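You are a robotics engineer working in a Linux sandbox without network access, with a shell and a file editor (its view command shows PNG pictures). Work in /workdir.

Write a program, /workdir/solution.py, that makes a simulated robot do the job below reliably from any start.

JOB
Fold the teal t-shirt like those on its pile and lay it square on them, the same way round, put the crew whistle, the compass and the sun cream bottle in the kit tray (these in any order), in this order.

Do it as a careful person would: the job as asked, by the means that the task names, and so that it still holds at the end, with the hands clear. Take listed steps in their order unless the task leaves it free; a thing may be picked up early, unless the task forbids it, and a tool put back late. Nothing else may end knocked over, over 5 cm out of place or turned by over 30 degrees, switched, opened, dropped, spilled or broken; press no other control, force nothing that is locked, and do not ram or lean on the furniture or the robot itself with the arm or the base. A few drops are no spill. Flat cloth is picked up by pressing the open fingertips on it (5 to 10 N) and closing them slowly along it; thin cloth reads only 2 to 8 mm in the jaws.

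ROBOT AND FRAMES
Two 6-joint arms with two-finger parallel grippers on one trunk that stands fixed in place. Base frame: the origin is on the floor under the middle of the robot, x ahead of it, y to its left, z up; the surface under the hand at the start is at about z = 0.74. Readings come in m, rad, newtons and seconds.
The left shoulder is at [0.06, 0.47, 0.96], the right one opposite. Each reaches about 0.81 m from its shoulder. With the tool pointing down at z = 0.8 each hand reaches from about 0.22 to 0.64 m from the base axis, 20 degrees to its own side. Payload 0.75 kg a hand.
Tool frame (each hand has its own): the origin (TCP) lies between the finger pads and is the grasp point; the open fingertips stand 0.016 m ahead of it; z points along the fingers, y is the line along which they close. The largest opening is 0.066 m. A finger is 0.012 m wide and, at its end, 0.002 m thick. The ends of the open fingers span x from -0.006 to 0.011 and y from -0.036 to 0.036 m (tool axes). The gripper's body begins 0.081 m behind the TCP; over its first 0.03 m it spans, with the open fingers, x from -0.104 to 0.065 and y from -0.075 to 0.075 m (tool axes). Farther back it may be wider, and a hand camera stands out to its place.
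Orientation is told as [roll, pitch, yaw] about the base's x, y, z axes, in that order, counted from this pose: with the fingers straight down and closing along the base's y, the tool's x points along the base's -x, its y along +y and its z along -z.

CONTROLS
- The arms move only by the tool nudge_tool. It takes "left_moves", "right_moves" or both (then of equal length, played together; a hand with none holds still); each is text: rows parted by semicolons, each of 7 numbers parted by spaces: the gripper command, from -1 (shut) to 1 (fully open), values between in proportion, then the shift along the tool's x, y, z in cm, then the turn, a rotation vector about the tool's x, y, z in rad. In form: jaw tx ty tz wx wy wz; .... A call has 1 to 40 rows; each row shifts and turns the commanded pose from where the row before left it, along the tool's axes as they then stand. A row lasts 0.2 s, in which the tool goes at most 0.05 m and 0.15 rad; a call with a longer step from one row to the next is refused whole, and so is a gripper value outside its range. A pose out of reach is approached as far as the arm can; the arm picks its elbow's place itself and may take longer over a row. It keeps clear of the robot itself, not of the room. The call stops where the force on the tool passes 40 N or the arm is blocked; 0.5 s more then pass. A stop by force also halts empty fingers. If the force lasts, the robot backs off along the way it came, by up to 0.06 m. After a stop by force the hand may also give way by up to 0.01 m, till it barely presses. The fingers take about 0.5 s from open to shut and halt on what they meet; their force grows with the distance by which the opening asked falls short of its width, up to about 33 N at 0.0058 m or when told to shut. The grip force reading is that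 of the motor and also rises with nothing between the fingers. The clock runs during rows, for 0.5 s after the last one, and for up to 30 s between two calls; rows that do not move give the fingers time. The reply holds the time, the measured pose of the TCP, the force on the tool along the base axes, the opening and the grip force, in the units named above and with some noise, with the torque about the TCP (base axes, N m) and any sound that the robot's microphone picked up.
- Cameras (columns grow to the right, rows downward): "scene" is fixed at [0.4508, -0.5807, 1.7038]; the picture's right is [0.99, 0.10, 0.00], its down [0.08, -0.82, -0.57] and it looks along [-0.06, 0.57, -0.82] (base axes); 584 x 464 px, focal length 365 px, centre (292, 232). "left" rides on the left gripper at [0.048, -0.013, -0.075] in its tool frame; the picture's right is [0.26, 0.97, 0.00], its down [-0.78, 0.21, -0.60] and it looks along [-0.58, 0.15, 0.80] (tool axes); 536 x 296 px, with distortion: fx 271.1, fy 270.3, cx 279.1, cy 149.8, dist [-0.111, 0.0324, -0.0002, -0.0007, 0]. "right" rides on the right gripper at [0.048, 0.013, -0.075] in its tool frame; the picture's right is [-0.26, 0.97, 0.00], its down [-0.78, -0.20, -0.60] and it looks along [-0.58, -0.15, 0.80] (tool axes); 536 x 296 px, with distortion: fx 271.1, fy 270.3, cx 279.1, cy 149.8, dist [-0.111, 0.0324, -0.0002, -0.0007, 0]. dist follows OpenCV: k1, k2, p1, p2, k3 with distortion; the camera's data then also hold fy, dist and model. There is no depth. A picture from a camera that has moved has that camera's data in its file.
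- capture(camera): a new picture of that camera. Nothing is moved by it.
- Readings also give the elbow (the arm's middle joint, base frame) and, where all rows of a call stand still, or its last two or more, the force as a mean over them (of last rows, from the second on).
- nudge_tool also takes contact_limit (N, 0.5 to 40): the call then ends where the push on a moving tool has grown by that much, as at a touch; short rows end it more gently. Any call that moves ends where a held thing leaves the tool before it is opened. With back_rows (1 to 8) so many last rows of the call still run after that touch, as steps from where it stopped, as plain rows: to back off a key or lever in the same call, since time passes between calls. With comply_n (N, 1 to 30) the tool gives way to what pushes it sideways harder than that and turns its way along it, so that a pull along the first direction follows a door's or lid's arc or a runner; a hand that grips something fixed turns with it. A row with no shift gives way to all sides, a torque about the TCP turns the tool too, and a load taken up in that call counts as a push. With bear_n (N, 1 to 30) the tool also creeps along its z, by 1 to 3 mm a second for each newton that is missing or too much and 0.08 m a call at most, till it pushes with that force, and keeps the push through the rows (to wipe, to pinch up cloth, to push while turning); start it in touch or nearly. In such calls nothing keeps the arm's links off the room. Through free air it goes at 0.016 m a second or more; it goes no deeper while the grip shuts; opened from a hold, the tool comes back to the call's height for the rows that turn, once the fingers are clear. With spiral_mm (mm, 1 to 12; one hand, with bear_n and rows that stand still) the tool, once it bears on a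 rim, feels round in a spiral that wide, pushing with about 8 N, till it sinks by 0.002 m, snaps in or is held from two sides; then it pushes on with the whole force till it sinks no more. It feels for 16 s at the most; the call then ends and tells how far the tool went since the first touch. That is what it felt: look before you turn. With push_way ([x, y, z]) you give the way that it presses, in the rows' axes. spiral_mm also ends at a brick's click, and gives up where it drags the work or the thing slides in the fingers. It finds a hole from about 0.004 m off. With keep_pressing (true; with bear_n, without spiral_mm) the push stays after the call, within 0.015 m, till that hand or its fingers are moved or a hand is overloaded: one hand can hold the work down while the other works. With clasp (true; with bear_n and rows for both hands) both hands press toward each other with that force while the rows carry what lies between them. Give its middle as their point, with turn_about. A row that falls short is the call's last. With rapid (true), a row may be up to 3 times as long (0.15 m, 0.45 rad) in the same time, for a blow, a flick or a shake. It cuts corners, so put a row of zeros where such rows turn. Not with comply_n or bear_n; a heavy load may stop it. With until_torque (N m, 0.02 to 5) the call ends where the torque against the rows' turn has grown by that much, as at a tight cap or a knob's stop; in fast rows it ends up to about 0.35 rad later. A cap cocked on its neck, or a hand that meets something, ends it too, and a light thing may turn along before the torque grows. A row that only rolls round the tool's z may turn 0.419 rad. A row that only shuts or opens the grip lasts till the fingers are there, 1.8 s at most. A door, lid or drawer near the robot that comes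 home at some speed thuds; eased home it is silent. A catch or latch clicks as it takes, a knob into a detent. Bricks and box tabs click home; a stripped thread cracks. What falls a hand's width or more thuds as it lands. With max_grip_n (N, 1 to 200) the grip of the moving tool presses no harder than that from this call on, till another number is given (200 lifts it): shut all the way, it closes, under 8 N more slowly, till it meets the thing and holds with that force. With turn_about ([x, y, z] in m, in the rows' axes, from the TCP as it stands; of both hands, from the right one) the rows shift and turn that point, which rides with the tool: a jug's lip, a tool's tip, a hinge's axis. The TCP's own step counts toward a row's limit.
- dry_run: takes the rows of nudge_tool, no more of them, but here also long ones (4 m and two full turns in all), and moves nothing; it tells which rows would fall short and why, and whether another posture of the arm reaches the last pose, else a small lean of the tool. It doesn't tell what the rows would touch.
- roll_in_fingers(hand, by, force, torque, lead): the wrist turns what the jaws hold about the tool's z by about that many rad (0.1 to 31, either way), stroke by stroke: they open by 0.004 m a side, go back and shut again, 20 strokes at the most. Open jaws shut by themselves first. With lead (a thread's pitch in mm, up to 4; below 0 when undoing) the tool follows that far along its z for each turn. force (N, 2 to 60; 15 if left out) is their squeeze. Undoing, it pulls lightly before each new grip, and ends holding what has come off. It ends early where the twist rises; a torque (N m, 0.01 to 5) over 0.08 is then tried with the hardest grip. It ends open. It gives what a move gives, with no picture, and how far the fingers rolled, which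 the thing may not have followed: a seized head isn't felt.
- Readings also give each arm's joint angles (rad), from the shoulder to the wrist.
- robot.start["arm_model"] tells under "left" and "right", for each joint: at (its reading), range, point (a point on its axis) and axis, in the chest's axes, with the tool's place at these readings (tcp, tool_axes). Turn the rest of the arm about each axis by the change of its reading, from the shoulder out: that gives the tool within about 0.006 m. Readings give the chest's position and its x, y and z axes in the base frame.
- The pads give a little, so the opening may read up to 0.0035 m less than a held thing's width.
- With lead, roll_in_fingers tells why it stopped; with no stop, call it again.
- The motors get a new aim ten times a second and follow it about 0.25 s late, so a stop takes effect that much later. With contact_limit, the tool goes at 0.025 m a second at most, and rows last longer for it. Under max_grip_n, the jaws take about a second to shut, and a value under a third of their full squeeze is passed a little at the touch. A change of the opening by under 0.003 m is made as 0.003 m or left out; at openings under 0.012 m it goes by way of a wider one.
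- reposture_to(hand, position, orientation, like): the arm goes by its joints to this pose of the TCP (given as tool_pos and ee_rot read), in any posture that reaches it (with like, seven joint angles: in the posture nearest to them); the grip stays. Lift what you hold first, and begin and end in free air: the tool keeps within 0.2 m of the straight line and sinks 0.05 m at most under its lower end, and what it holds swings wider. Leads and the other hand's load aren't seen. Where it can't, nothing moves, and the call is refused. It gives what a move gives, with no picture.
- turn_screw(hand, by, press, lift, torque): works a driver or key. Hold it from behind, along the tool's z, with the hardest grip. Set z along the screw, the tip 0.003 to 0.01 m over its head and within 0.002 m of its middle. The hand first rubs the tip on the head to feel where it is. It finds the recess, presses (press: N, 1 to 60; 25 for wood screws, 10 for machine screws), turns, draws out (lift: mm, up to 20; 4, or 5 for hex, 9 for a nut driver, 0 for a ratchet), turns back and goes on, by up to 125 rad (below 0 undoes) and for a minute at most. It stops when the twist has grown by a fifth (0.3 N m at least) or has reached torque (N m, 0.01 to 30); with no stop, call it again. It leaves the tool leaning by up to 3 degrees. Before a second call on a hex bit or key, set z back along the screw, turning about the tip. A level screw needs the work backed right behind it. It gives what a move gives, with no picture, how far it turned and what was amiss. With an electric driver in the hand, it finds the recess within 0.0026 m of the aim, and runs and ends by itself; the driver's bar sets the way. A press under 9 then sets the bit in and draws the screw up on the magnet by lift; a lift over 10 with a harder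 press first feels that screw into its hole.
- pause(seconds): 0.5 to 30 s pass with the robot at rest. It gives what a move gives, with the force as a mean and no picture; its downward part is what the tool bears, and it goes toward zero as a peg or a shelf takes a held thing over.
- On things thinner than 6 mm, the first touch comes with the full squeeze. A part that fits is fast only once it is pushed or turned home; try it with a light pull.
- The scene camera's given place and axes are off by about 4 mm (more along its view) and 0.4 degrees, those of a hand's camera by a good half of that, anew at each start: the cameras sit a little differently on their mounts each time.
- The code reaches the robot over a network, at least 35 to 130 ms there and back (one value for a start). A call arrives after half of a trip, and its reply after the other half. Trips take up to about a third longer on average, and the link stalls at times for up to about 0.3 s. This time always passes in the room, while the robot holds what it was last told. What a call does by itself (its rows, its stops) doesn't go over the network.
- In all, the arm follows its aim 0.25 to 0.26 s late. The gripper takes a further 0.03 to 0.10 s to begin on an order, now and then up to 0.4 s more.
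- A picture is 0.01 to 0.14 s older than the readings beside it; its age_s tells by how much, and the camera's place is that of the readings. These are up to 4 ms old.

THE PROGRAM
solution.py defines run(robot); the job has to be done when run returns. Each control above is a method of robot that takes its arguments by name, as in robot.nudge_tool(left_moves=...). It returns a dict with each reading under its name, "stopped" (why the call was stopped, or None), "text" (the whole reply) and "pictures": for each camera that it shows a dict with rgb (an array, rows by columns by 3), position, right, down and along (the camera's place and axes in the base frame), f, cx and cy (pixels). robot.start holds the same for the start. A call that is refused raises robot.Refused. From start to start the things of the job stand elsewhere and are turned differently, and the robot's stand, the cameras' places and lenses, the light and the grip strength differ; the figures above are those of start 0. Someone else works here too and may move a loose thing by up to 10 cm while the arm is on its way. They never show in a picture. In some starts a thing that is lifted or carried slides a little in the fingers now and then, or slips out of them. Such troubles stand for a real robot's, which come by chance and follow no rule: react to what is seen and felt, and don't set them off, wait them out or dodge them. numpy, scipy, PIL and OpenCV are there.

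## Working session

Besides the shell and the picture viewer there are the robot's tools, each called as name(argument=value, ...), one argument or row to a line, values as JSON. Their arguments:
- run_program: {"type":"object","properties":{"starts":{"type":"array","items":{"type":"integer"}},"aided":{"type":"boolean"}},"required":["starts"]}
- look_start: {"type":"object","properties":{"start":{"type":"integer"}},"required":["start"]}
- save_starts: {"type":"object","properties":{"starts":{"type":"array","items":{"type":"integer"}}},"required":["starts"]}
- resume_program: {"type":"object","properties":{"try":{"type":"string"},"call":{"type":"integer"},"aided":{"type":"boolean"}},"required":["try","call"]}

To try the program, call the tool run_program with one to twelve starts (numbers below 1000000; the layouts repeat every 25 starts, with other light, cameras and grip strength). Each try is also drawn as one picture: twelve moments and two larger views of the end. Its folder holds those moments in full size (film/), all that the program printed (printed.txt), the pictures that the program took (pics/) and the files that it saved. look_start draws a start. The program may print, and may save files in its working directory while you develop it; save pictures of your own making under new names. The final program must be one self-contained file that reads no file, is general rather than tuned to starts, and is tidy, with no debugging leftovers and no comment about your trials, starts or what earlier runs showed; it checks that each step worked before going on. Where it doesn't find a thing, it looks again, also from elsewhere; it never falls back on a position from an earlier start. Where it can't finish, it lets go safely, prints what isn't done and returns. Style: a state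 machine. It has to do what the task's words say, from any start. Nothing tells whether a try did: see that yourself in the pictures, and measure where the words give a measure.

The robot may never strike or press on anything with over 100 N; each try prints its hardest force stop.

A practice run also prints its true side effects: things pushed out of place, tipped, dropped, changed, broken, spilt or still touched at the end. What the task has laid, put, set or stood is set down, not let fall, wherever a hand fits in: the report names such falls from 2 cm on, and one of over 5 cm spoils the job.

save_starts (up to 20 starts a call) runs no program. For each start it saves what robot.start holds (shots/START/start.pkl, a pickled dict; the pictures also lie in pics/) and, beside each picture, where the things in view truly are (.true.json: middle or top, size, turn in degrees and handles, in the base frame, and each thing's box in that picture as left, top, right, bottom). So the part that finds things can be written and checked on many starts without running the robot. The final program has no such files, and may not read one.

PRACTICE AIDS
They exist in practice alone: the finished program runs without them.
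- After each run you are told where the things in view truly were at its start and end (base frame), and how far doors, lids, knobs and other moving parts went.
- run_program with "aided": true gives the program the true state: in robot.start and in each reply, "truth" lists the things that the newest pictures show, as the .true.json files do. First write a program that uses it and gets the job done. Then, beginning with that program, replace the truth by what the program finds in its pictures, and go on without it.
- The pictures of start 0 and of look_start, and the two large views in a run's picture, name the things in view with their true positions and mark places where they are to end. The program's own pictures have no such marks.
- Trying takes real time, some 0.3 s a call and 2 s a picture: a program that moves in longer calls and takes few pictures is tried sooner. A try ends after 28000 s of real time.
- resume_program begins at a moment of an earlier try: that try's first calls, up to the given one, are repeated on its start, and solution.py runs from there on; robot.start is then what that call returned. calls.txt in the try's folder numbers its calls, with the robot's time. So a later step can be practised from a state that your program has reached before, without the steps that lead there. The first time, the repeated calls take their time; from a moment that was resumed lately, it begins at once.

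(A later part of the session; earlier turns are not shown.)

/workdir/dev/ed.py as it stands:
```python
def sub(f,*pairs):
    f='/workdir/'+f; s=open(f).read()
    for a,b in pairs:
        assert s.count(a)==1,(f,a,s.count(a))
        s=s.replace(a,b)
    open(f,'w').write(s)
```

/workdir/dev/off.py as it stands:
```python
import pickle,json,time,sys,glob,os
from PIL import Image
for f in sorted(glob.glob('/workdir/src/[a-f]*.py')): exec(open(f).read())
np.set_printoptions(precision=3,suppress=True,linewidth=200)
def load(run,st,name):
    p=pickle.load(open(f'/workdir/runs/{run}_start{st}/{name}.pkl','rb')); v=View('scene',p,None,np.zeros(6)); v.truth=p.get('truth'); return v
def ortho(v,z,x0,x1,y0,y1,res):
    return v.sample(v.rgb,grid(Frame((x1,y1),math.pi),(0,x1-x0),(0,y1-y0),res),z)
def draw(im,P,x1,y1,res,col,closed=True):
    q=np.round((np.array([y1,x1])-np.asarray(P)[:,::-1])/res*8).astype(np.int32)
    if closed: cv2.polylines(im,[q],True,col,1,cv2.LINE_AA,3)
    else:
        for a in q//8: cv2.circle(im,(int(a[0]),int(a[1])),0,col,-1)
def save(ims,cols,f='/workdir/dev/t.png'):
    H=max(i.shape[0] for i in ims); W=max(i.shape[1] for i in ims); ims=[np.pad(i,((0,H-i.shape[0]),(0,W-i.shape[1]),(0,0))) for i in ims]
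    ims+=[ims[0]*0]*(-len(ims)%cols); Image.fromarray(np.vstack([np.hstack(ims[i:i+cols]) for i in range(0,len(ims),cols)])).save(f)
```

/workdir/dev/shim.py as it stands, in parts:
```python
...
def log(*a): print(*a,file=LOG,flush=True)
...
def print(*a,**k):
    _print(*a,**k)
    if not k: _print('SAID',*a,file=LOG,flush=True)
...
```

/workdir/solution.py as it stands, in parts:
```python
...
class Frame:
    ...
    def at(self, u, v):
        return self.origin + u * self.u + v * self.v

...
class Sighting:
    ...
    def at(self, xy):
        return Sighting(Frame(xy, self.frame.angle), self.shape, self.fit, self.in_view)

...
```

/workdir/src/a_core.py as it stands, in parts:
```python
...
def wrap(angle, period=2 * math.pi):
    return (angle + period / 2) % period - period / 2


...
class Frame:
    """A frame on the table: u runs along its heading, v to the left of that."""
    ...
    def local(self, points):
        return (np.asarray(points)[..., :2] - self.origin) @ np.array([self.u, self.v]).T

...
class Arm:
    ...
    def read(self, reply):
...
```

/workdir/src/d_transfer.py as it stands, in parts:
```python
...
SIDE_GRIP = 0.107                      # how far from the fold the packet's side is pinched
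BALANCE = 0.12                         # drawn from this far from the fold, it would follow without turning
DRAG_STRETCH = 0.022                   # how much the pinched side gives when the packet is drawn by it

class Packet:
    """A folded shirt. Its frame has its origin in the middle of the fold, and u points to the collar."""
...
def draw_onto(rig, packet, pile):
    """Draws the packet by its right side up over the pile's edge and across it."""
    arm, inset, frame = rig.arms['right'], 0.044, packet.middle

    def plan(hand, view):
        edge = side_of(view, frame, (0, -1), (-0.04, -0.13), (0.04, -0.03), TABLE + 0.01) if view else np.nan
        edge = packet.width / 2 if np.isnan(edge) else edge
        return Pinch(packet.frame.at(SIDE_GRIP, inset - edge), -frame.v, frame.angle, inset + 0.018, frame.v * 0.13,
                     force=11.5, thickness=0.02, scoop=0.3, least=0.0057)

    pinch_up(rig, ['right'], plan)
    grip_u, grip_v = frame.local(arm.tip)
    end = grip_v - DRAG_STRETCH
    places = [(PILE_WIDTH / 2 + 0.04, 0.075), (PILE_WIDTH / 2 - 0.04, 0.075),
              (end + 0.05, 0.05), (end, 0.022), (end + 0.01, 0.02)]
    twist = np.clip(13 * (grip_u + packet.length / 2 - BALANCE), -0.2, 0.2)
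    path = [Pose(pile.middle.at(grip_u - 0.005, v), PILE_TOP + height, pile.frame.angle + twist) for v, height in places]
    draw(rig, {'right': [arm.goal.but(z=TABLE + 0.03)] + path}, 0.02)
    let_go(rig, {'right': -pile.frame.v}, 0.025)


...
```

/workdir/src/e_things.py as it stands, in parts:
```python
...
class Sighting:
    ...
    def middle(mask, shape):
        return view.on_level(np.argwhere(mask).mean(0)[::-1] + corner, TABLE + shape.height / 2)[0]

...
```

View /workdir/dev/t.png

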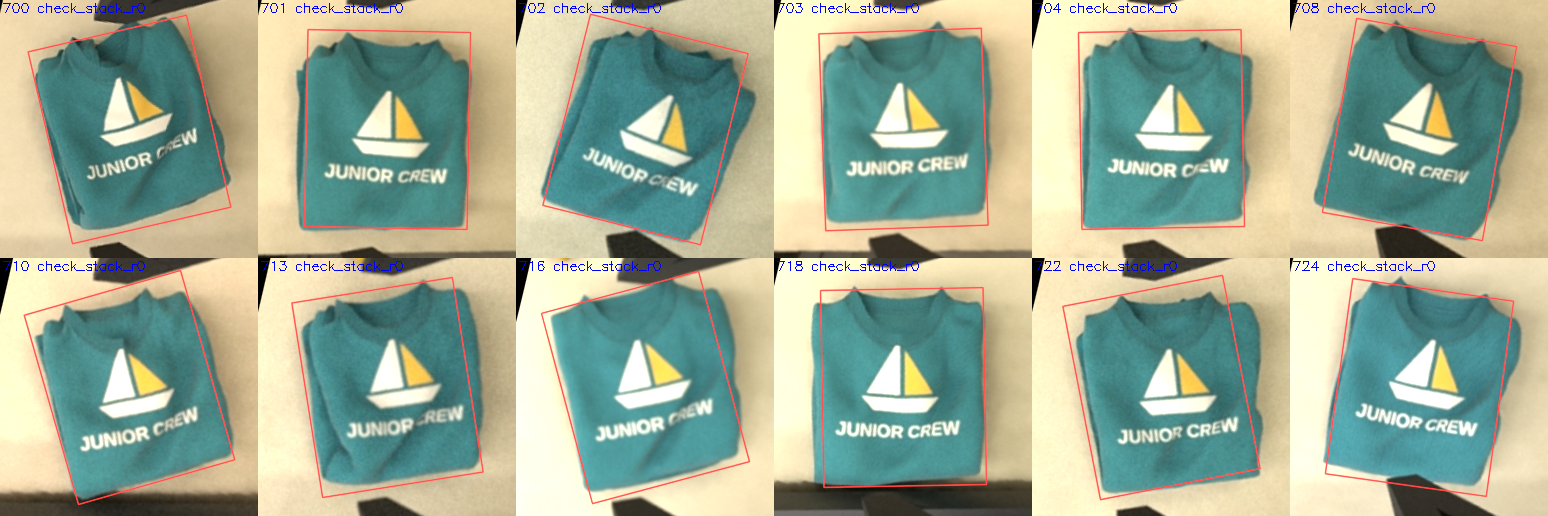

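```bash
cd /workdir && python dev/q.py 038,039,040,041,042,043,044,045 2>&1 | tail -70; cat src/g_*.py
```

```text
400 l pile+0.23 hem_v -10 -9 -7 hem_u 180 | pre 42 359 +0.15 | top+0.04 neck 104 3 hem 71 -6 C -96 -93 99 -87 84 87 -104 84 z0.824 slab -1 0
405 l pile-0.16 hem_v -9 -7 -6 hem_u 182 | pre -39 356 +0.10 | top+0.08 neck 94 8 hem 69 -1 C -95 -94 97 -75 86 86 -116 78 z0.822 slab 0 0
406 l pile-0.12 hem_v +13 +8 +16 hem_u 180 | pre -38 373 -0.05 | top-0.03 neck 94 -9 hem 72 8 C -86 -94 90 -98 73 101 -112 88 z0.833 slab 0 0
407 l pile+0.12 hem_v -15 -12 -10 hem_u 172 | pre 46 357 +0.10 | top-0.02 neck 108 -4 hem 61 -14 C -102 -97 90 -107 104 85 -106 96 z0.824 slab 0 0
408 l pile-0.17 hem_v -2 -0 +6 hem_u 186 | pre -118 404 +0.04 | top-0.12 neck 104 -6 hem 76 4 C -108 -69 78 -99 92 92 -96 107 z0.819 slab 0 0
409 l pile-0.17 hem_v -6 -4 -4 hem_u 186 | pre -37 373 +0.01 | top-0.06 neck 96 -2 hem 78 -5 C -104 -80 81 -92 88 91 -99 100 z0.823 slab 0 0
411 l pile-0.03 hem_v -3 -2 -1 hem_u 180 | pre -47 381 +0.07 | top-0.01 neck 101 1 hem 70 -1 C -98 -89 89 -87 89 83 -107 94 z0.829 slab 0 0
412 l pile+0.02 hem_v -2 +1 +1 hem_u 179 | pre 28 363 -0.06 | top-0.01 neck 101 0 hem 64 2 C -105 -87 84 -99 95 89 -102 93 z0.826 slab 1 -3
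414 l pile-0.03 hem_v -7 -6 -10 hem_u 180 | pre -20 354 +0.10 | top+0.06 neck 95 7 hem 70 -5 C -97 -98 92 -82 75 99 -117 87 z0.830 slab 0 -7
421 l pile-0.05 hem_v -8 -9 -9 hem_u 180 | pre 51 370 +0.03 | top+0.02 neck 104 7 hem 78 -2 C -92 -91 102 -85 89 91 -104 98 z0.824 slab 0 -1
423 l pile+0.00 hem_v +2 +3 +2 hem_u 171 | pre 28 358 +0.03 | top-0.07 neck 107 0 hem 64 5 C -105 -76 84 -101 103 75 -95 107 z0.825 slab 0 -1
424 l pile-0.14 hem_v -3 -2 +3 hem_u 185 | pre -66 379 +0.04 | top-0.10 neck 107 -16 hem 79 -11 C -100 -91 86 -114 93 88 -96 102 z0.826 slab 0 0
500 l pile+0.24 hem_v -0 +2 +5 hem_u 175 | pre 43 375 +0.08 | top+0.00 neck 101 -1 hem 61 3 C -105 -92 96 -84 88 88 -115 89 z0.823 slab 0 -1
501 l pile-0.02 hem_v +0 -1 +2 hem_u 192 | pre 21 352 -0.04 | top-0.02 neck 95 -2 hem 87 0 C -100 -85 81 -86 88 93 -107 86 z0.824 slab 0 0
502 l pile-0.24 hem_v -11 -10 -6 hem_u 176 | pre -97 396 +0.07 | top-0.00 neck 98 1 hem 61 -5 C -106 -90 86 -98 86 89 -114 93 z0.826 slab 0 0
503 l pile+0.03 hem_v -6 -5 -6 hem_u 180 | pre 20 368 +0.11 | top-0.00 neck 102 -7 hem 66 -12 C -108 -86 98 -91 92 68 -110 75 z0.825 slab 0 0
504 l pile+0.03 hem_v +8 +0 +7 hem_u 172 | pre 1 339 +0.13 | top-0.03 neck 98 0 hem 61 8 C -106 -86 89 -64 92 94 -113 100 z0.824 slab 0 -4
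510 l pile+0.30 hem_v -6 -5 +0 hem_u 182 | pre 130 331 +0.08 | top-0.05 neck 105 -2 hem 71 0 C -105 -81 96 -86 83 97 -105 99 z0.821 slab 1 -1
513 l pile+0.16 hem_v +0 +2 +14 hem_u 176 | pre 27 331 +0.15 | top-0.04 neck 104 -5 hem 61 11 C -108 -87 93 -92 87 95 -114 94 z0.822 slab 0 -4
515 l pile+0.10 hem_v +19 +9 +13 hem_u 176 | pre 34 354 -0.08 | top-0.03 neck 102 -1 hem 65 14 C -103 -84 87 -97 90 93 -114 96 z0.822 slab 0 -4
516 l pile+0.26 hem_v -4 -0 +3 hem_u 177 | pre 19 382 +0.01 | top+0.01 neck 101 -5 hem 61 -3 C -99 -100 85 -105 88 75 -114 87 z0.825 slab 0 0
517 l pile-0.05 hem_v +2 +4 +7 hem_u 173 | pre -28 346 +0.14 | top-0.06 neck 104 -7 hem 58 3 C -103 -83 96 -85 100 90 -107 97 z0.822 slab 0 0
519 l pile-0.28 hem_v -9 -7 -8 hem_u 180 | pre -151 410 +0.02 | top-0.04 neck 100 -7 hem 75 -14 C -101 -86 85 -97 87 89 -98 88 z0.828 slab 0 0
520 r pile-0.05 hem_v +13 +11 +10 hem_u 173 | pre -82 390 -0.27 | top-0.10 neck 105 -13 hem 57 3 C -107 -80 96 -92 96 77 -110 96 z0.825 slab -1 0
600 l pile+0.23 hem_v -8 -9 -84 hem_u 168 | pre 439 329 +3.08 | top-2.62 neck -103 11 hem 9 172 C -103 -88 129 52 86 213 -76 153 z0.827 slab 0 0
601 none
602 l pile-0.24 hem_v +18 -37 -73 hem_u 174 | pre 140 507 -3.09 | top+2.34 neck -103 74 hem 5 67 C -34 -121 130 -45 88 98 -118 61 z0.838 slab 0 0
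613 l pile+0.16 hem_v +24 +25 +27 hem_u 186 | pre 285 413 -1.79 | top-1.51 neck -10 -87 hem 16 -72 C -63 -86 78 -55 70 112 -114 92 z0.836 slab 0 -4
Traceback (most recent call last):
  File "/workdir/dev/q.py", line 19, in <module>
    hand=re.search(r'swing_roun|draw +c\d+ \S+ (\w)',L.split('STATE swing')[1]).group(1)
                                                     ~~~~~~~~~~~~~~~~~~~~~~^^^
IndexError: list index out of range


# ---------------------------------------------------------------- the job

MOST_VISITS = 8                        # to one state, for one thing


class Job:
    """The state machine. Each state does one step, checks it and gives the next state."""

    def __init__(self, robot):
        self.rig = Rig(robot)
        self.survey = Survey(self.rig)
        self.shirt = self.shoulder_views = self.guess = self.packet = self.pile = None
        self.sleeves_out, self.brushed = HANDS, 0
        self.tray = self.thing = self.seen = self.hand = self.tilt = None
        self.stacked, self.packed, self.to_pack = False, set(), list(KIT)

    def run(self):
        retry_from = {self.find_shirt: self.find_shirt, self.fold_sleeves: self.check_sleeves, self.pick_up: self.find_thing,
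                      **dict.fromkeys((self.swing, self.brush_collar, self.stack), self.check_packet),
                      **dict.fromkeys((self.check_tray, self.find_thing, self.pass_on, self.put_in_tray), self.check_tray)}
        state, visits = self.find_shirt, Counter()
        while state:
            visits[state, self.thing] += 1
            if visits[state, self.thing] > MOST_VISITS:
                print('%s: tried too often' % state.__name__)
                state = self.give_up
            try:
                state = state()
            except Exception as reason:
                print('%s: %s' % (state.__name__, reason))
                self.rig.let_go_safely()
                state = retry_from.get(state)
        self.finish()

    def give_up(self):
        """Leaves a thing of the kit that cannot be packed and goes on with the next. Anything else ends the job."""
        if not self.thing:
            return None
        self.to_pack.remove(self.thing)
        self.thing = None
        return self.check_tray

    def finish(self):
        self.rig.let_go_safely()
        try:
            self.rig.park()
        except Failed as reason:
            print('park: %s' % reason)
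        undone = [] if self.stacked else ['the t-shirt is not folded square onto its pile']
        undone += ['the %s is not in the kit tray' % thing.name for thing in KIT if thing not in self.packed]
        print('Not done: ' + '; '.join(undone) if undone else 'The job is done.')

    def find_shirt(self):
        rig, sought = self.rig, (OUTLINE, CLOTH, 0.42, (0.1, -0.7), (0.95, 0.7))
        rig.park()
        scene = rig.look('scene')
        shirt = find_shape(scene, *sought)
        if shirt:
            shirt = calibrate([scene], shirt)[0]
        else:
            shirt = find_shape(rig.look_down('right', np.array([0.42, 0.0]), 1.22), *sought)
        if not shirt:
            raise Failed('the flat shirt is not to be seen')
        shirt, errors, fits = calibrate([scene] + calibration_views(rig, shirt), shirt)
        if min(fits['left'], fits['right']) < 0.6:
            raise Failed("the hands' pictures do not fit the shirt's outline")
        rig.correct(errors)
        self.survey.note(scene)
        self.shirt = shirt
        return self.fold_hem

    def fold_hem(self):
        self.shirt = fold_hem_corners(self.rig, self.shirt)
        return self.fold_sleeves

    def fold_sleeves(self):
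        fold_sleeves(self.rig, self.shirt, self.sleeves_out)
        return self.check_sleeves

    def check_sleeves(self):
        shirt = self.shirt
        self.shoulder_views = {hand: self.rig.look_down(hand, shirt.at(0.36, SIDE[hand] * 0.09), 1.05, -SIDE[hand] * 0.6)
                               for hand in HANDS}
        self.sleeves_out = [hand for hand, view in self.shoulder_views.items()
                            if cloth_area(view, shirt, (0.2, 0.42), sorted((SIDE[hand] * 0.14, SIDE[hand] * 0.22))) > 0.003]
        return self.fold_sleeves if self.sleeves_out else self.fold_in_half

    def fold_in_half(self):
        self.guess = fold_in_half(self.rig, self.shirt, self.shoulder_views)
        return self.check_packet

    def check_packet(self):
        self.packet = find_packet(self.rig, self.guess)
        self.guess = self.packet.frame
        self.pile = find_pile(self.rig, self.pile, self.packet.middle.origin[1] - 0.12)
        if abs(wrap(self.packet.frame.angle - self.pile.frame.angle)) > 0.45:
            return self.swing
        return self.brush_collar if self.packet.length < 0.214 and self.brushed < 2 else self.stack

    def swing(self):
        self.guess = swing_round(self.rig, self.packet, self.pile.frame.angle)
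        return self.check_packet

    def brush_collar(self):
        self.brushed += 1
        brush_collar(self.rig, self.packet)
        return self.check_packet

    def stack(self):
        draw_onto(self.rig, self.packet, self.pile)
        return self.check_stack

    def check_stack(self):
        for yaw in (-1.57, -0.7):
            overhang, aligned = lie_on_pile(self.rig.look_down('right', self.pile.middle.at(0, 0.04), 1.2, yaw), self.pile)
            self.stacked = overhang < 0.03 and aligned
            if self.stacked:
                break
        if overhang > 0.06:
            raise Failed('the shirt has not come onto the pile')
        return self.check_tray

    def check_tray(self):
        self.tray = self.survey.locate(TRAY)
        self.packed = {thing for thing in KIT if inside_tray(self.survey.latest[thing], self.tray)}
        return self.find_thing

    def find_thing(self):
        for self.thing in self.to_pack:
            if self.thing not in self.packed:
                self.seen = self.survey.locate(self.thing)
                if not inside_tray(self.seen, self.tray):
                    return self.pick_up
                self.packed.add(self.thing)
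        return None

    def pick_up(self):
        rig, place = self.rig, self.seen.frame.origin
        packer = rig.nearer_hand(self.tray.frame.origin)
        self.hand = packer if rig.arms[packer].radius(place) < 0.64 else rig.nearer_hand(place)
        self.tilt = pick_up(rig, self.hand, self.thing, self.seen, self.survey.others(self.thing))
        return self.put_in_tray if self.hand == packer else self.pass_on

    def pass_on(self):
        arm = self.rig.arms[self.hand]
        via = np.array([np.clip(arm.goal.xy[0], 0.45, 0.58), arm.side * 0.1])
        relay = max(RELAYS, key=lambda spot: min([0.06] + [other.distance(spot) for other in self.survey.others(self.thing)]))
        end = self.carry([via], [grip_pose(self.seen.shape, relay, yaw, self.tilt, 0.0) for yaw in turns_of(0.0, math.pi / 8)])
        if not set_down(self.rig, self.hand, end):
            raise Failed('the %s met something on its way down' % self.thing.name)
        return self.check_tray

    def put_in_tray(self):
        end = self.carry([], slot_poses(self.thing, self.seen, self.rig.arms[self.hand].goal.yaw, self.tilt, self.tray))
        if set_down(self.rig, self.hand, end):
            return self.check_tray
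        print('put_in_tray: the %s met something on its way down' % self.thing.name)
        return self.pass_on

    def carry(self, via, poses):
        """Carries the held thing to above the easiest of these poses and gives that. Notes where the thing has got to."""
        arm = self.rig.arms[self.hand]
        end = easiest(self.rig, self.hand, poses, lambda pose: 0.1 * abs(pose.yaw - arm.goal.yaw))
        obstacles = [(other.distance, other.shape.top) for other in self.survey.others(self.thing)]
        try:
            carry(self.rig, self.hand, via, end, obstacles + [(self.pile.distance, PILE_TOP + 0.035 - TABLE)])
        finally:
            self.survey.seen[self.thing] = self.seen.at(arm.tip[:2])
        return end


def run(robot):
    Job(robot).run()
```

```bash
cd /workdir && cat dev/off.py | head -40; cat dev/e22.py; cat dev/opt.py; cat build.sh; python - <<'E'
exec(open('/workdir/dev/off.py').read())
T=load('046','722','check_stack_r0').truth
for t in T: print(t)
E
sed -n '/STATE stack/,/STATE check_tray/p' runs/046_start722/log.txt | cut -c1-260
```

```text
import pickle,json,time,sys,glob,os
from PIL import Image
for f in sorted(glob.glob('/workdir/src/[a-f]*.py')): exec(open(f).read())
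np.set_printoptions(precision=3,suppress=True,linewidth=200)
def load(run,st,name):
    p=pickle.load(open(f'/workdir/runs/{run}_start{st}/{name}.pkl','rb')); v=View('scene',p,None,np.zeros(6)); v.truth=p.get('truth'); return v
def ortho(v,z,x0,x1,y0,y1,res):
    return v.sample(v.rgb,grid(Frame((x1,y1),math.pi),(0,x1-x0),(0,y1-y0),res),z)
def draw(im,P,x1,y1,res,col,closed=True):
    q=np.round((np.array([y1,x1])-np.asarray(P)[:,::-1])/res*8).astype(np.int32)
    if closed: cv2.polylines(im,[q],True,col,1,cv2.LINE_AA,3)
    else:
        for a in q//8: cv2.circle(im,(int(a[0]),int(a[1])),0,col,-1)
def save(ims,cols,f='/workdir/dev/t.png'):
    H=max(i.shape[0] for i in ims); W=max(i.shape[1] for i in ims); ims=[np.pad(i,((0,H-i.shape[0]),(0,W-i.shape[1]),(0,0))) for i in ims]
    ims+=[ims[0]*0]*(-len(ims)%cols); Image.fromarray(np.vstack([np.hstack(ims[i:i+cols]) for i in range(0,len(ims),cols)])).save(f)
exec(open('/workdir/dev/res.py').read())
exec(open('/workdir/dev/opt.py').read())
_pose=Pinch.pose
def pose(self,arm,height,gap=None):
    lean=self.lean; self.lean=lean-self.outward*SCOOP*(0 if gap is None else 1-gap/self.gap)
    try: return _pose(self,arm,height,gap)
    finally: self.lean=lean
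Pinch.pose=pose
_src=open('/workdir/src/c_cloth.py').read(); _src=_src[_src.index('def press_and_close'):_src.index('def pinch_up')].replace('0, 5)','0, ROWS+1)'); exec(_src)
_src=open('/workdir/src/d_transfer.py').read(); _src=_src[_src.index('def draw_onto'):_src.index('def lie_on_pile')].replace('least=0.0057','least=0').replace('* 0.13','* LEAN').replace('force=11.5','force=FORCE').replace(', 0.044,',', INSET,').replace('inset + 0.018','inset + OUT'); exec(_src)
def run(robot):
    job=resumed(robot,RUN,'stack'); job.stack(); job.rig.look_down('right',job.pile.middle.at(0,0.04),1.2)
    lie(G.state,job.pile.middle)
RUN='041'; ROWS=4; SCOOP=0.3; LEAN=0.13; FORCE=11.5; INSET=0.044; OUT=0.018; SIDE_GRIP=0.107
cd /workdir
if [ "$1" = final ]; then cat src/[a-g]_*.py > solution.py; else cat src/[a-g]_*.py dev/shim.py dev/$1.py dev/tail.py > solution.py; fi
{'name': 'teal t-shirt', 'centre': [0.407, -0.348, 0.794], 'corners': [[0.322, -0.446, 0.789], [0.517, -0.434, 0.788], [0.503, -0.246, 0.802], [0.305, -0.265, 0.792]], 'top_z': 0.819, 'own_corners': [[0.489, -0.32, 0.791], [0.495, -0.368, 0.791], [0.436, -0.339, 0.787], [0.424, -0.377, 0.795]], 'lies_open': 0.28, 'neck': [0.522, -0.34, 0.783]}
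{'name': 'crew whistle', 'centre': [0.502, 0.585, 0.75], 'size': [0.056, 0.023, 0.02], 'yaw': -115.0, 'tilt': 0, 'foot_top_z': [0.74, 0.76]}
{'name': 'kit tray', 'top': [0.411, 0.405, 0.744], 'size': [0.14, 0.16], 'yaw': 18.0}
{'name': 'compass', 'centre': [0.257, 0.337, 0.749], 'size': [0.048, 0.048, 0.019], 'yaw': -85.0, 'tilt': 0, 'foot_top_z': [0.74, 0.759]}
{'name': 'sun cream bottle', 'centre': [0.673, -0.413, 0.783], 'size': [0.042, 0.028, 0.086], 'yaw': -166.0, 'tilt': 0, 'foot_top_z': [0.74, 0.826]}
{'name': 'kit tray', 'centre': [0.411, 0.405, 0.757], 'size': [0.15, 0.17, 0.035], 'yaw': 18.0, 'tilt': 0, 'foot_top_z': [0.74, 0.775]}
{'name': 'folded teal t-shirt', 'centre': [0.415, -0.336, 0.771], 'size': [0.189, 0.229, 0.021], 'yaw': -79.0, 'tilt': 0, 'foot_top_z': [0.761, 0.782]}
{'name': 'folded teal t-shirt', 'centre': [0.414, -0.326, 0.75], 'size': [0.189, 0.229, 0.021], 'yaw': -82.0, 'tilt': 0, 'foot_top_z': [0.738, 0.762]}
STATE stack c77
hover      c78 t=140/1751 r [ 0.355 -0.039  0.811] e=[-4.  3. -4.] yaw=0.3 tilt=8 F=[2. 1. 2.] gap=0.0627
press_and_ c79 t=141/1753 r [ 0.359 -0.041  0.78 ] e=[-0.  0. -0.] yaw=0.3 tilt=7 F=[2. 1. 2.] gap=0.0627
press_and_ c80 t=143/1776 r [ 0.36  -0.044  0.744] e=[ 2. -2.  4.] yaw=0.3 tilt=7 F=[-0. -1. 14.] gap=0.063
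press_and_ c81 t=145/1825 r [ 0.357 -0.012  0.745] e=[ 7.  0. 11.] yaw=0.3 tilt=25 F=[ 2. -2. 11.] gap=0.009
   press_and_close PINCH stack {'r': 0.009}
draw       c82 t=151/1945 r [ 0.416 -0.407  0.8  ] e=[ 1. -3. -2.] yaw=0.1 tilt=0 F=[2. 0. 3.] gap=0.0058
let_go     c84 t=154/2012 r [ 0.421 -0.432  0.891] e=[1. 1. 3.] yaw=0.1 tilt=1 F=[-1.  0. -3.] gap=0.0246
STATE check_stack c84
look_down  c85 t=158/2017 r [ 0.401 -0.306  1.102] e=[-1. -2.  2.] yaw=-1.6 tilt=25 F=[ 0.  0. -3.] gap=0.0659
   pic check_stack_r0 c86
   lie_on_pile STACK (np.float64(0.03256536413825531), True)
look_down  c87 t=160/2022 r [ 0.409 -0.3    1.097] e=[ 3.  0. -3.] yaw=-0.7 tilt=25 F=[-7. -2. -5.] gap=0.0659
   pic check_stack_r1 c88
   lie_on_pile STACK (np.float64(0.03376130537964739), True)
STATE check_tray c88
```

```bash
cd /workdir && cat src/c_*.py; cat dev/shim.py dev/full.py dev/tail.py
```

```text
# ---------------------------------------------------------------- folding the shirt

HEM_FOLD, SLEEVE_FOLD = 0.091, 0.095   # the side folds' distance from the shirt's middle
HEM_AT = 0.187                         # how far out the hem is to lie: clear of the robot, with the shoulders in reach
HEM_GRIP, SLEEVE_GRIP = np.array([0.032, 0.1415]), np.array([0.305, 0.2145])
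SHOULDERS = np.array([(0.3, 0.088), (0.431, 0.088), (0.4458, 0.0513), (0.435, 0.0),
                      (0.4458, -0.0513), (0.431, -0.088), (0.3, -0.088)])
CREST = 0.575                          # how far out the shoulders are lifted
DRAPE = 0.288                          # how far the hem then lies behind them
LAY_DOWN = [(0.20, 0.205, 0.0), (0.12, 0.135, 0.0), (0.06, 0.068, 0.09), (0.022, 0.035, 0.95)]    # from the hem, height, twist


class Pinch:
    """A pinch at the cloth's edge: one finger on the cloth at a spot, the other outward of it on the table.

    As they close, the fingers lean inward by the scoop, which keeps the outer one on the table beside thick cloth.
    They have got all the layers that they should if they stay the least gap apart.
    """

    def __init__(self, spot, outward, yaw, gap, lean=(0.0, 0.0), force=12.0, thickness=0.0, scoop=0.0, least=0.0):
        self.spot, self.outward, self.yaw, self.gap = spot, outward, yaw, gap
        self.lean, self.force, self.thickness, self.scoop, self.least = np.array(lean, float), force, thickness, scoop, least

    def pose(self, arm, height, gap=None):
        """The hand's pose with the lower fingertip at this height over the table."""
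        gap = self.gap if gap is None else gap
        pose = Pose(self.spot, TABLE, self.yaw, self.lean - self.outward * self.scoop * (1 - gap / self.gap), gap)
        axes = arm.place(pose)[1]
        across = axes[:, 1] * np.sign(axes[:2, 1] @ self.outward)
        return pose.but(by=across[:2] * gap / 2, up=height + abs(across[2]) * (gap / 2 + 0.002) + 0.006 * abs(axes[2, 0]))


def holds_cloth(arm):
    return 0.0012 < arm.gap < 0.02


def draw(rig, paths, step):
    """Moves hands that hold the cloth."""
    rig.move(paths, step=step)
    if not all(holds_cloth(rig.arms[hand]) for hand in paths):
        raise Failed('the cloth slipped from the fingers')


def hover(rig, pinches, height=0.05):
    paths = {}
    for hand, pinch in pinches.items():
        arm = rig.arms[hand]
        over = pinch.pose(arm, pinch.thickness + height)
        paths[hand] = [over]
        if np.linalg.norm(over.xy - arm.goal.xy) > 0.04:
            paths[hand] = [arm.goal.but(z=max(0.86, arm.goal.z)), over.but(z=max(0.86, over.z)), over]
    rig.move(paths)


def press_and_close(rig, pinches):
    """Presses the open fingertips down and closes them along the table. Gives the hands that got no cloth."""
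    arms = rig.arms
    rig.move({hand: [pinch.pose(arms[hand], pinch.thickness + 0.016)] for hand, pinch in pinches.items()})
    depth = {hand: (pinch.force - 3) * arms[hand].give(pinch.spot) - 0.002 for hand, pinch in pinches.items()}
    rig.move({hand: [pinch.pose(arms[hand], 0.006), pinch.pose(arms[hand], -depth[hand])]
              for hand, pinch in pinches.items()}, step=0.01, loaded=True, may_stop=True)
    for _ in range(3):
        light = {hand: pinch for hand, pinch in pinches.items() if arms[hand].force[2] < 0.75 * pinch.force}
        if not light:
            break
        for hand, pinch in light.items():
            depth[hand] += max(0.0015, (pinch.force - max(3, arms[hand].force[2])) * arms[hand].give(pinch.spot))
        rig.move({hand: [pinch.pose(arms[hand], -depth[hand])] for hand, pinch in light.items()}, loaded=True, may_stop=True)
    rig.move({hand: [pinch.pose(arms[hand], -depth[hand] - 0.03 * (pinch.gap - gap), gap)
                     for gap in np.linspace(pinch.gap, 0, round(pinch.gap / 0.009) + 1)[1:]]
              for hand, pinch in pinches.items()}, loaded=True, may_stop=True)
    return [hand for hand, pinch in pinches.items() if not holds_cloth(arms[hand]) or arms[hand].gap < pinch.least]


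def pinch_up(rig, hands, plan, look_first=False):
    """Pinches the cloth with these hands. plan(hand, view) gives a pinch, by a hand's picture if there is one."""
    pinches = {hand: plan(hand, None) for hand in hands}
    for attempt, tip_over in enumerate((0.0, 0.04, -0.03, 0.07)):
        hover(rig, pinches)
        if look_first or attempt:
            pinches = {hand: plan(hand, rig.look(hand)) for hand in pinches}
        for hand, pinch in pinches.items():
            pinch.lean -= pinch.outward * tip_over
            pinch.least *= attempt < 3
            sideways = pinch.outward[::-1] * (1, -1)
            for _ in range(6 * (pinch.spot[0] < 0.3)):
                if rig.clears_body(hand, pinch.pose(rig.arms[hand], -0.008).but(by=(-0.005, 0.0))):
                    break
                pinch.lean -= 0.06 * sideways * np.sign(sideways[0])
        pinches = {hand: pinches[hand] for hand in press_and_close(rig, pinches)}
        if not pinches:
            return
        rig.move({hand: [pinch.pose(rig.arms[hand], 0.003), pinch.pose(rig.arms[hand], 0.02)] for hand, pinch in pinches.items()})
    raise Failed('the cloth could not be pinched')


def let_go(rig, onward, sweep):
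    """Opens the hands a little, strokes the pinched cloth flat in the direction given for each, and lifts them."""
    rig.grip(onward, 0.025)
    swept = {hand: rig.arms[hand].goal.but(by=direction * sweep, up=-0.004) for hand, direction in onward.items()}
    rig.move({hand: [pose, pose.but(by=onward[hand] * 0.005, up=0.09)] for hand, pose in swept.items()}, step=0.025)


def fold_over(rig, hand, target, height):
    """Carries the pinched cloth over an arc to a target, lays it down and lets go."""
    arm = rig.arms[hand]
    begin, path = arm.goal.but(xy=arm.tip[:2]), []
    for angle in np.linspace(0, math.pi, 7)[1:]:
        part = (1 - math.cos(angle)) / 4 + angle / (2 * math.pi)
        path.append(begin.but(by=(target - begin.xy) * part,
                              z=TABLE + height * math.sin(angle) + 0.021 * part + (0.008 if angle < 2 else 0)))
    draw(rig, {hand: path}, 0.025)
    rig.grip([hand], 0.05)
    rig.move({hand: [arm.goal.but(by=unit(target - begin.xy) * 0.01, z=0.87)]}, step=0.025)


def calibration_views(rig, shirt):
    """Pictures of the flat shirt's edge from both hands in several postures."""
    views = []
    for u, v, z, yaw in ((0.07, 0.15, 0.86, 1.57), (0.17, 0.12, 0.88, 1.57), (0.19, 0.17, 0.86, 0.0), (0.31, 0.21, 0.89, -1.57)):
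        paths = {}
        for hand in HANDS:
            spot = np.maximum(shirt.at(u, SIDE[hand] * v), (0.30, -1.0))
            paths[hand] = [Pose(spot, z, shirt.angle + SIDE[hand] * yaw, gap=OPEN)]
            if not views:
                paths[hand].insert(0, paths[hand][0].but(z=0.93))
        rig.move(paths)
        views += [rig.look(hand) for hand in HANDS]
    return views


def fold_hem_corners(rig, shirt):
    """Draws the shirt in by its hem, so that its shoulders come within reach, and folds the hem's corners in."""
    grip_u, grip_v = HEM_GRIP

    def plan(hand, view):
        side, frame = SIDE[hand], shirt
        if view:
            frame = fit_outline([view], shirt, OUTLINE, (grip_u + 0.02, side * 0.1665), 0.08)[0]
        return Pinch(frame.at(grip_u, side * grip_v), side * shirt.v, shirt.angle, 0.037, -side * shirt.v * 0.02 - shirt.u * 0.28)

    pinch_up(rig, HANDS, plan)
    pull = shirt.origin[0] - HEM_AT
    if pull > 0.005:
        held = {hand: rig.arms[hand].goal.but(xy=rig.arms[hand].tip[:2], z=TABLE + 0.008) for hand in HANDS}
        drawn = {hand: pose.but(by=-shirt.u * pull + SIDE[hand] * shirt.v * 0.003) for hand, pose in held.items()}
        draw(rig, {hand: [held[hand], drawn[hand]] for hand in HANDS}, 0.015)
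        shirt = shirt.moved(u=-pull)
    for hand in ('right', 'left'):
        side = SIDE[hand]
        fold_over(rig, hand, shirt.at(grip_u, side * (2 * HEM_FOLD - grip_v - 0.006)), 0.75 * (grip_v - HEM_FOLD))
        rig.move({hand: [Pose(shirt.at(0.24, side * 0.2), 0.87, shirt.angle, gap=0.04)]})
    return shirt


def fold_sleeves(rig, shirt, hands):
    """Folds the sleeves over the back; they have swung a little about the neck, toward the hem."""
    grip_u, grip_v = SLEEVE_GRIP

    def plan(hand, view):
        side = SIDE[hand]
        frame = shirt.moved(0.44, side * 0.05, side * 0.21).moved(-0.44, -side * 0.05)
        if view:
            frame = fit_outline([view], frame, OUTLINE, (0.305, side * 0.23), 0.09, turn_spread=0.15)[0]
        return Pinch(frame.at(grip_u, side * grip_v), side * shirt.v, shirt.angle, 0.036, -side * shirt.v * 0.02, 9.0)

    pinch_up(rig, hands, plan, look_first=True)
    for hand in sorted(hands, key=SIDE.get):
        side = SIDE[hand]
        fold_over(rig, hand, shirt.at(grip_u - 0.005, side * (2 * SLEEVE_FOLD - grip_v - 0.004)), 0.75 * (grip_v - SLEEVE_FOLD))
        rig.move({hand: [Pose(shirt.at(0.16, side * 0.24), 0.9, shirt.angle + side * 0.6, gap=0.04)]})


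def fold_in_half(rig, shirt, views):
    """Brings the shoulders over to the hem, which turns the shirt's front up. Gives the packet's frame.

    The hands twist only at the end, which lays the collar flat; in the air it would open the side folds.
    """
    top = fit_outline(views.values(), shirt, SHOULDERS, (0.435, 0.0), 0.08, CLOTH + 0.002, turn_spread=0.01)[0]

    def plan(hand, view):
        side = SIDE[hand]
        outward, inward = heading(top.angle + side * math.pi / 4), heading(top.angle - side * math.pi / 4)
        spot = corner_of(view or views[hand], top.at(0.43, side * 0.088), heading(top.angle + side * 0.95)) - 0.037 * outward
        tilt = np.clip(5.6 * (rig.arms[hand].radius(spot + outward * 0.025) - 0.59), 0.45, 0.66)
        return Pinch(spot, outward, top.angle - side * math.pi / 4, 0.051, inward * tilt - outward * 0.02, 14.0, 0.012)

    pinch_up(rig, HANDS, plan)
    strip = Frame(shirt.origin, math.atan2(*(top.at(0.42, 0) - shirt.origin)[::-1]))
    grips = {hand: strip.local(rig.arms[hand].tip) for hand in HANDS}
    length, crest = np.mean([grip[0] for grip in grips.values()]), CREST - strip.origin[0]
    hem = crest - DRAPE
    places = [(length, 0.03, 0.0), (length - 0.01, 0.11, 0.0), (crest, 0.21, 0.0)] + [(hem + u, *rest) for u, *rest in LAY_DOWN]
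    paths = {hand: [] for hand in HANDS}
    for hand in HANDS:
        side, begin = SIDE[hand], rig.arms[hand].goal
        for (u, height, twist), part in zip(places, (0.0, 0.2, 0.5, 0.75, 1.0, 1.0, 1.0)):
            paths[hand].append(Pose(strip.at(u, grips[hand][1] + side * 0.006 * min(1, 0.5 + part)), TABLE + height,
                                    begin.yaw - side * twist, begin.lean * (1 - part) - side * strip.v * 0.42 * part))
    draw(rig, paths, 0.03)
    let_go(rig, {hand: -strip.u for hand in HANDS}, 0.03)
    rig.move({hand: [Pose((0.34, strip.origin[1] + SIDE[hand] * 0.3), 0.95, gap=0.04)] for hand in HANDS})
    return strip.moved(u=hem + 0.19, angle=math.pi)

# ================= dev shim
import os, re, time, pickle, traceback, sys as _sys
from PIL import Image
np.set_printoptions(precision=3, suppress=True, linewidth=200)
LOG=open('log.txt','w'); T0=time.time()
def log(*a): print(*a,file=LOG,flush=True)
_print=print
def print(*a,**k):
    _print(*a,**k)
    if not k: _print('SAID',*a,file=LOG,flush=True)
START=int(re.findall(r'start(\d+)',os.getcwd())[-1]) if 'start' in os.getcwd() else 0
_move,_look,_take,_init,_correct,_clears=Rig.move,Rig.look,Rig.take,Rig.__init__,Rig.correct,Rig.clears_body
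class G: n=0; truth=None; rig=None; state=''
def init(s,robot):
    if 'arm_model' not in robot.start: robot.start['arm_model']=pickle.load(open('/workdir/shots/0/start.pkl','rb'))['arm_model']
    _init(s,robot); G.truth=robot.start.get('truth'); G.rig=s
def take(s,reply):
    G.n+=1
    for l in reply['text'].split('\n'):
        if any(w in l for w in ('short','sound','heard','reach','body','thud')): log('      !',l[:230])
    if reply.get('stopped'): log('      ! STOP',reply['stopped'][:150])
    return _take(s,reply)
def move(s,paths,*a,**k):
    f=_sys._getframe(1)
    try: return _move(s,paths,*a,**k)
    finally:
        for h in paths:
            A=s.arms[h]
            log(f"{f.f_code.co_name[:10]:10s} c{G.n} t={s.reply['time']:.0f}/{time.time()-T0:.0f} {h[0]} {np.round(A.tip,3)} e={np.round((A.tip-paths[h][-1].point)*1000)} yaw={A.goal.yaw:.1f} tilt={math.degrees(math.acos(min(1,-A.axes[2,2]))):.0f} F={np.round(A.force)} gap={A.gap}")
def clears(s,hand,pose):
    ok=_clears(s,hand,pose); G.n+=1
    if not ok: log('   body',pose.point,round(pose.yaw,2),pose.lean)
    return ok
def thing(name):
    c=[t for t in G.truth or [] if t['name']==name and 'centre' in t]
    return max(c,key=lambda t:t['centre'][2]) if c else None
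def look(s,camera,name=None):
    out=s.robot.capture(camera=camera); G.n+=1; v=View(camera,out['pictures'][camera],s.arms.get(camera),s.errors[camera]); name=name or f'{G.state}_{camera[0]}'
    k=0
    while os.path.exists(f'{name}{k}.pkl'): k+=1
    name=f'{name}{k}'; p=dict(out['pictures'][camera]); p.update(position=v.position,right=v.axes[:,0],down=v.axes[:,1],along=v.axes[:,2],truth=out.get('truth'))
    pickle.dump(p,open(name+'.pkl','wb')); v.name=name; log('   pic',name,'c%d'%G.n)
    if out.get('truth'): G.truth=out['truth']
    return v
def correct(s,errors):
    pickle.dump(errors,open('errors.pkl','wb')); _correct(s,errors)
Rig.move,Rig.look,Rig.take,Rig.__init__,Rig.correct,Rig.clears_body=move,look,take,init,correct,clears
def spy(name,show):
    f=globals()[name]
    def g(*a,**k):
        r=f(*a,**k); t=show(r,*a)
        if t is not None: log('  ',name,t)
        return r
    globals()[name]=g
fr=lambda f:'(%.3f,%.3f,%.2f)'%(*f.origin,f.angle)
spy('press_and_close',lambda r,rig,p:'PINCH %s %s'%(G.state,{h[0]:rig.arms[h].gap for h in p}))
spy('measure_packet',lambda r,v,g,z:'%s %s L=%.3f W=%.3f rel %s %.2f'%(v.name,fr(r.frame),r.length,r.width,g.local(r.frame.origin),wrap(r.frame.angle-g.angle)) if r else 'NONE')
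spy('find_thing',lambda r,v,t,*a:'%s %s %s shape%d fit=%.2f view=%.2f'%(v.name,t.name[:7],fr(r.frame),t.shapes.index(r.shape),r.fit,r.in_view) if r else None)
spy('calibrate',lambda r,*a:'%s %s'%(fr(r[0]),{k:round(float(v),2) for k,v in r[2].items()}))
spy('lie_on_pile',lambda r,*a:'STACK %s'%(r,))
spy('pick_up',lambda r,rig,h,t,*a:'PICK %s tilt %.2f gap %s'%(t.name,r,rig.arms[h].gap))
def wrap_state(n):
    f=getattr(Job,n)
    def g(self):
        G.state=n; log('STATE',n,'c%d'%G.n)
        pickle.dump({k:(vars(v) if isinstance(v,Frame) else (vars(v.frame),v.length,v.width)) for k,v in vars(self).items() if isinstance(v,(Frame,Packet))},open(n+'_state.pk','wb'))
        r=f(self)
        return r
    g.__name__=n; setattr(Job,n,g)
for n in 'find_shirt fold_hem fold_sleeves check_sleeves fold_in_half check_packet swing brush_collar stack check_stack find_thing pick_up pass_on put_in_tray check_tray'.split():
    if hasattr(Job,n): wrap_state(n)
TRAYS={701:(0,(0.045,0)),702:(1,(0,-0.05)),713:(3,(0.0,0.08)),716:(3,(-0.04,0.0))}
_jcarry=Job.carry; COUNT=Counter()
def jcarry(self,via,poses):
    COUNT[self.thing]+=1; t=TRAYS.get(START)
    if t and sum(COUNT.values())-1==t[0]:
        self.tray=self.tray.at(self.tray.frame.origin+t[1]); poses=[p.but(by=t[1]) for p in poses]; log('FAULT tray')
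    return _jcarry(self,via,poses)
Job.carry=jcarry

_run=run
def run(robot):
    try: _run(robot)
    except Exception:
        import traceback; log('CRASH',traceback.format_exc())
```

```bash
cd /workdir && ls runs | sed 's/_start.*//' | uniq -c | tail -14 | tr '\n' ' '; cat dev/res.py; cat > dev/reg.py <<'E'
exec(open('/workdir/dev/off.py').read())
import re
def shirt(T): return [t for t in T if t['name']=='teal t-shirt'][0]
def piles(T): return sorted([t for t in T if t['name']=='folded teal t-shirt' and 'centre' in t],key=lambda t:t['centre'][2])
def lie(S):
    C=np.array(S['corners'])[:,:2]; n=np.array(S['neck'][:2]); o=np.argsort(np.linalg.norm(C-n,axis=1)); f=C[o[2:]].mean(0)
    O=np.array(S['own_corners'])[:,:2]; h=O[:2].mean(0); F=Frame(f,math.atan2(*(n-f)[::-1])); return F,F.local(h)*1000,n,h
R=[]
for run in sys.argv[1].split(','):
  for d in sorted(glob.glob(f'/workdir/runs/{run}_start*'),key=lambda d:int(d.split('start')[-1])):
    st=d.split('start')[-1]; L=open(d+'/log.txt').read()
    try:
        T=load(run,st,'check_stack_r0').truth; S=shirt(T); top=piles(T)[-1]
        pic=[re.search(r'pic (\w+)',b).group(1) for b in L.split('STATE check_packet')[1:]][-1]
        S0=shirt(load(run,st,pic).truth); s=pickle.load(open(d+'/stack_state.pk','rb'))
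    except Exception as e: continue
    F=Frame(top['centre'][:2],math.radians(top['yaw']+90)); B=lie(S0); D=lie(S)
    rot=wrap(D[0].angle-F.angle)
    if abs(rot)>0.4: continue
    mk=lambda t:Packet(Frame(t[0]['origin'],t[0]['angle']),t[1],t[2]); pk,pl=mk(s['packet']),mk(s['pile'])
    blk=L.split('STATE stack')[-1].split('STATE')[0]; line=[l for l in blk.split('\n') if l.startswith('press_and_')][-1]
    tip=np.array(re.search(r'\[(.*?)\]',line).group(1).split(),float); gu,gv=pk.frame.local(tip)
    twist=np.clip(13*(gu-BALANCE),-.2,.2); tg=B[0].local(tip); tc=B[0].local(np.array(S0['centre']))
    C=F.local(np.array(S['corners']))*1000; C=C[np.argsort(np.arctan2(C[:,1],C[:,0]))]
    r=dict(rot=rot,v=C[:,1].mean(),u=C[:,0].mean(),run=float(run=='046'),pile=F.angle,pre=wrap(B[0].angle-F.angle),preu=F.local(B[0].origin)[0]+.105,prev=F.local(B[0].origin)[1],hem_v=B[1][1],hem_u=B[1][0],gu=gu,gv=gv,tgu=tg[0],tgv=tg[1],tcu=tc[0],tcv=tc[1],L=pk.length,W=pk.width,
      eang=wrap(pk.frame.angle-B[0].angle),epile=wrap(pl.frame.angle-F.angle),epu=F.local(pl.middle.origin)[0],epv=F.local(pl.middle.origin)[1],px=F.origin[0],py=F.origin[1],gap=float(re.search(r'gap=(\S+)',line).group(1)))
    R.append(r)
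K=list(R[0]); M=np.array([[r[k] for k in K] for r in R]); print(len(M))
for i,k in enumerate(K): print(f"{k:6s} mean {M[:,i].mean():8.4f} sd {M[:,i].std():7.4f} corr rot {np.corrcoef(M[:,0],M[:,i])[0,1]:+.2f} v {np.corrcoef(M[:,1],M[:,i])[0,1]:+.2f} u {np.corrcoef(M[:,2],M[:,i])[0,1]:+.2f}")
def loo(y,cols):
    A=np.c_[np.ones(len(M)),M[:,cols]-M[:,cols].mean(0)]; H=A@np.linalg.pinv(A); return np.sqrt(np.mean(((y-H@y)/(1-np.diag(H)))**2)),np.linalg.pinv(A)@y
for t in range(3):
    cols=[]
    for _ in range(5):
        c=min([c for c in range(3,len(K)) if c not in cols],key=lambda c:loo(M[:,t],cols+[c])[0]); cols.append(c); e,w=loo(M[:,t],cols); print(K[t],'%.3f'%e,dict(zip(['1']+[K[c] for c in cols],np.round(w,3).tolist())))
E
python dev/reg.py 036,037,038,039,046
```

```text
      1 033      12 034       1 035       1 036       1 037      12 038      12 039       6 040       6 041       1 042       1 043       1 044       1 045      12 046 def resumed(robot,run,state):
    d=f'/workdir/runs/{run}_start{START}/'; job=Job(robot); job.rig.correct(pickle.load(open(d+'errors.pkl','rb')))
    for a in job.rig.arms.values(): a.stand()
    for k,v in pickle.load(open(d+state+'_state.pk','rb')).items():
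        setattr(job,k,Frame(v['origin'],v['angle']) if isinstance(v,dict) else Packet(Frame(v[0]['origin'],v[0]['angle']),v[1],v[2]))
    G.state=state; return job
def lie(tag,F):
    S=thing('teal t-shirt')
    if not S: return log('LIE',tag,'none')
    P=thing('folded teal t-shirt'); C=np.array(S['corners'])[:,:2]; n=np.array(S['neck'][:2]); o=np.argsort(np.linalg.norm(C-n,axis=1)); f=C[o[2:]].mean(0)
    h=np.array(S['own_corners'])[:2,:2].mean(0); i=lambda x:' '.join('%d'%round(a) for a in np.ravel(F.local(x)*1000))
    C=C[np.argsort(np.arctan2(*(F.local(C)-F.local(C).mean(0)).T[::-1]))]
    log('LIE',tag,'tip',i(G.rig.arms['right'].tip),'| ang %+.2f'%wrap(math.atan2(*(n-f)[::-1])-F.angle),'fold',i(f),'neck',i(n),'hem',i(h),'C',i(C),'z',S['top_z'],'slab',i(np.array(P['centre'])) if P else '')
36
rot    mean  -0.0368 sd  0.0589 corr rot +1.00 v +0.04 u +0.12
v      mean  -0.7379 sd  5.2777 corr rot +0.04 v +1.00 u -0.16
u      mean  -6.7142 sd  3.4567 corr rot +0.12 v -0.16 u +1.00
run    mean   0.3333 sd  0.4714 corr rot -0.27 v -0.32 u +0.27
pile   mean   0.0165 sd  0.1633 corr rot +0.29 v -0.16 u +0.36
pre    mean   0.0365 sd  0.0986 corr rot +0.35 v -0.16 u +0.31
preu   mean  -0.0057 sd  0.0634 corr rot +0.41 v +0.04 u +0.30
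prev   mean   0.3676 sd  0.0221 corr rot -0.28 v -0.10 u -0.12
hem_v  mean  -0.6377 sd  6.9421 corr rot -0.43 v +0.09 u -0.25
hem_u  mean 179.0227 sd  5.6066 corr rot +0.03 v +0.18 u -0.26
gu     mean   0.1146 sd  0.0025 corr rot +0.29 v +0.10 u +0.32
gv     mean  -0.0461 sd  0.0036 corr rot -0.07 v +0.17 u -0.16
tgu    mean   0.1149 sd  0.0058 corr rot -0.19 v +0.02 u -0.04
tgv    mean  -0.0466 sd  0.0070 corr rot -0.07 v +0.16 u -0.16
tcu    mean   0.0991 sd  0.0026 corr rot -0.30 v -0.09 u -0.15
tcv    mean  -0.0019 sd  0.0030 corr rot +0.09 v -0.07 u -0.17
L      mean   0.2250 sd  0.0041 corr rot -0.05 v -0.11 u +0.13
W      mean   0.1879 sd  0.0057 corr rot -0.17 v +0.18 u -0.09
eang   mean  -0.0001 sd  0.0420 corr rot -0.42 v +0.18 u -0.31
epile  mean  -0.0046 sd  0.0126 corr rot +0.20 v -0.00 u +0.28
epu    mean   0.0004 sd  0.0041 corr rot +0.15 v +0.12 u +0.24
epv    mean   0.0016 sd  0.0037 corr rot +0.17 v +0.53 u -0.13
px     mean   0.3640 sd  0.0323 corr rot -0.18 v -0.40 u +0.05
py     mean  -0.3217 sd  0.0295 corr rot +0.14 v -0.02 u -0.10
gap    mean   0.0071 sd  0.0007 corr rot -0.09 v -0.10 u +0.31
rot 0.056 {'1': -0.037, 'hem_v': -0.004}
rot 0.049 {'1': -0.037, 'hem_v': -0.007, 'tcv': 12.327}
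rot 0.046 {'1': -0.037, 'hem_v': -0.007, 'tcv': 11.38, 'preu': 0.294}
rot 0.045 {'1': -0.037, 'hem_v': -0.006, 'tcv': 11.305, 'preu': 0.362, 'epu': 3.345}
rot 0.044 {'1': -0.037, 'hem_v': -0.007, 'tcv': 11.498, 'preu': 0.373, 'epu': 2.942, 'gap': -19.178}
v 4.792 {'1': -0.738, 'epv': 753.212}
v 4.613 {'1': -0.738, 'epv': 925.957, 'tcv': -566.197}
v 4.372 {'1': -0.738, 'epv': 933.232, 'tcv': -570.64, 'run': -3.71}
v 4.169 {'1': -0.738, 'epv': 937.45, 'tcv': -993.749, 'run': -4.545, 'hem_v': 0.281}
v 4.153 {'1': -0.738, 'epv': 983.129, 'tcv': -1009.744, 'run': -4.739, 'hem_v': 0.264, 'py': -29.39}
u 3.445 {'1': -6.714, 'eang': -25.205}
u 3.317 {'1': -6.714, 'eang': -27.651, 'epile': 86.471}
u 3.177 {'1': -6.714, 'eang': -29.663, 'epile': 90.784, 'hem_u': -0.185}
u 3.003 {'1': -6.714, 'eang': -25.515, 'epile': 102.203, 'hem_u': -0.248, 'gap': 1963.581}
u 3.014 {'1': -6.714, 'eang': -29.366, 'epile': 99.341, 'hem_u': -0.239, 'gap': 1845.83, 'py': -14.21}
```

```bash
cd /workdir && python - <<'E'
import sys; sys.path.insert(0,'dev')
from ed import sub
sub('src/d_transfer.py',
 ("BALANCE = 0.12                         #","BALANCE = 0.114                        #"),
 ("DRAG_STRETCH = 0.022 ","DRAG_STRETCH = 0.019 "),
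 ("pile.middle.at(grip_u - 0.005, v)","pile.middle.at(grip_u - 0.001, v)"))
E
cp dev/full.py dev/full_trayfault.py; echo "" > dev/full.py; bash build.sh full && python dev/fake2.py 3 | tail -3; grep -n "BALANCE\|DRAG_STRETCH" solution.py
```

```text
  set sun cream bottle [-0.037  0.002] z 0.035
Not done: the t-shirt is not folded square onto its pile
time 271 calls 166
814:BALANCE = 0.114                        # drawn from this far from the fold, it would follow without turning
815:DRAG_STRETCH = 0.019                   # how much the pinched side gives when the packet is drawn by it
976:    end = grip_v - DRAG_STRETCH
979:    twist = np.clip(13 * (grip_u + packet.length / 2 - BALANCE), -0.2, 0.2)
```

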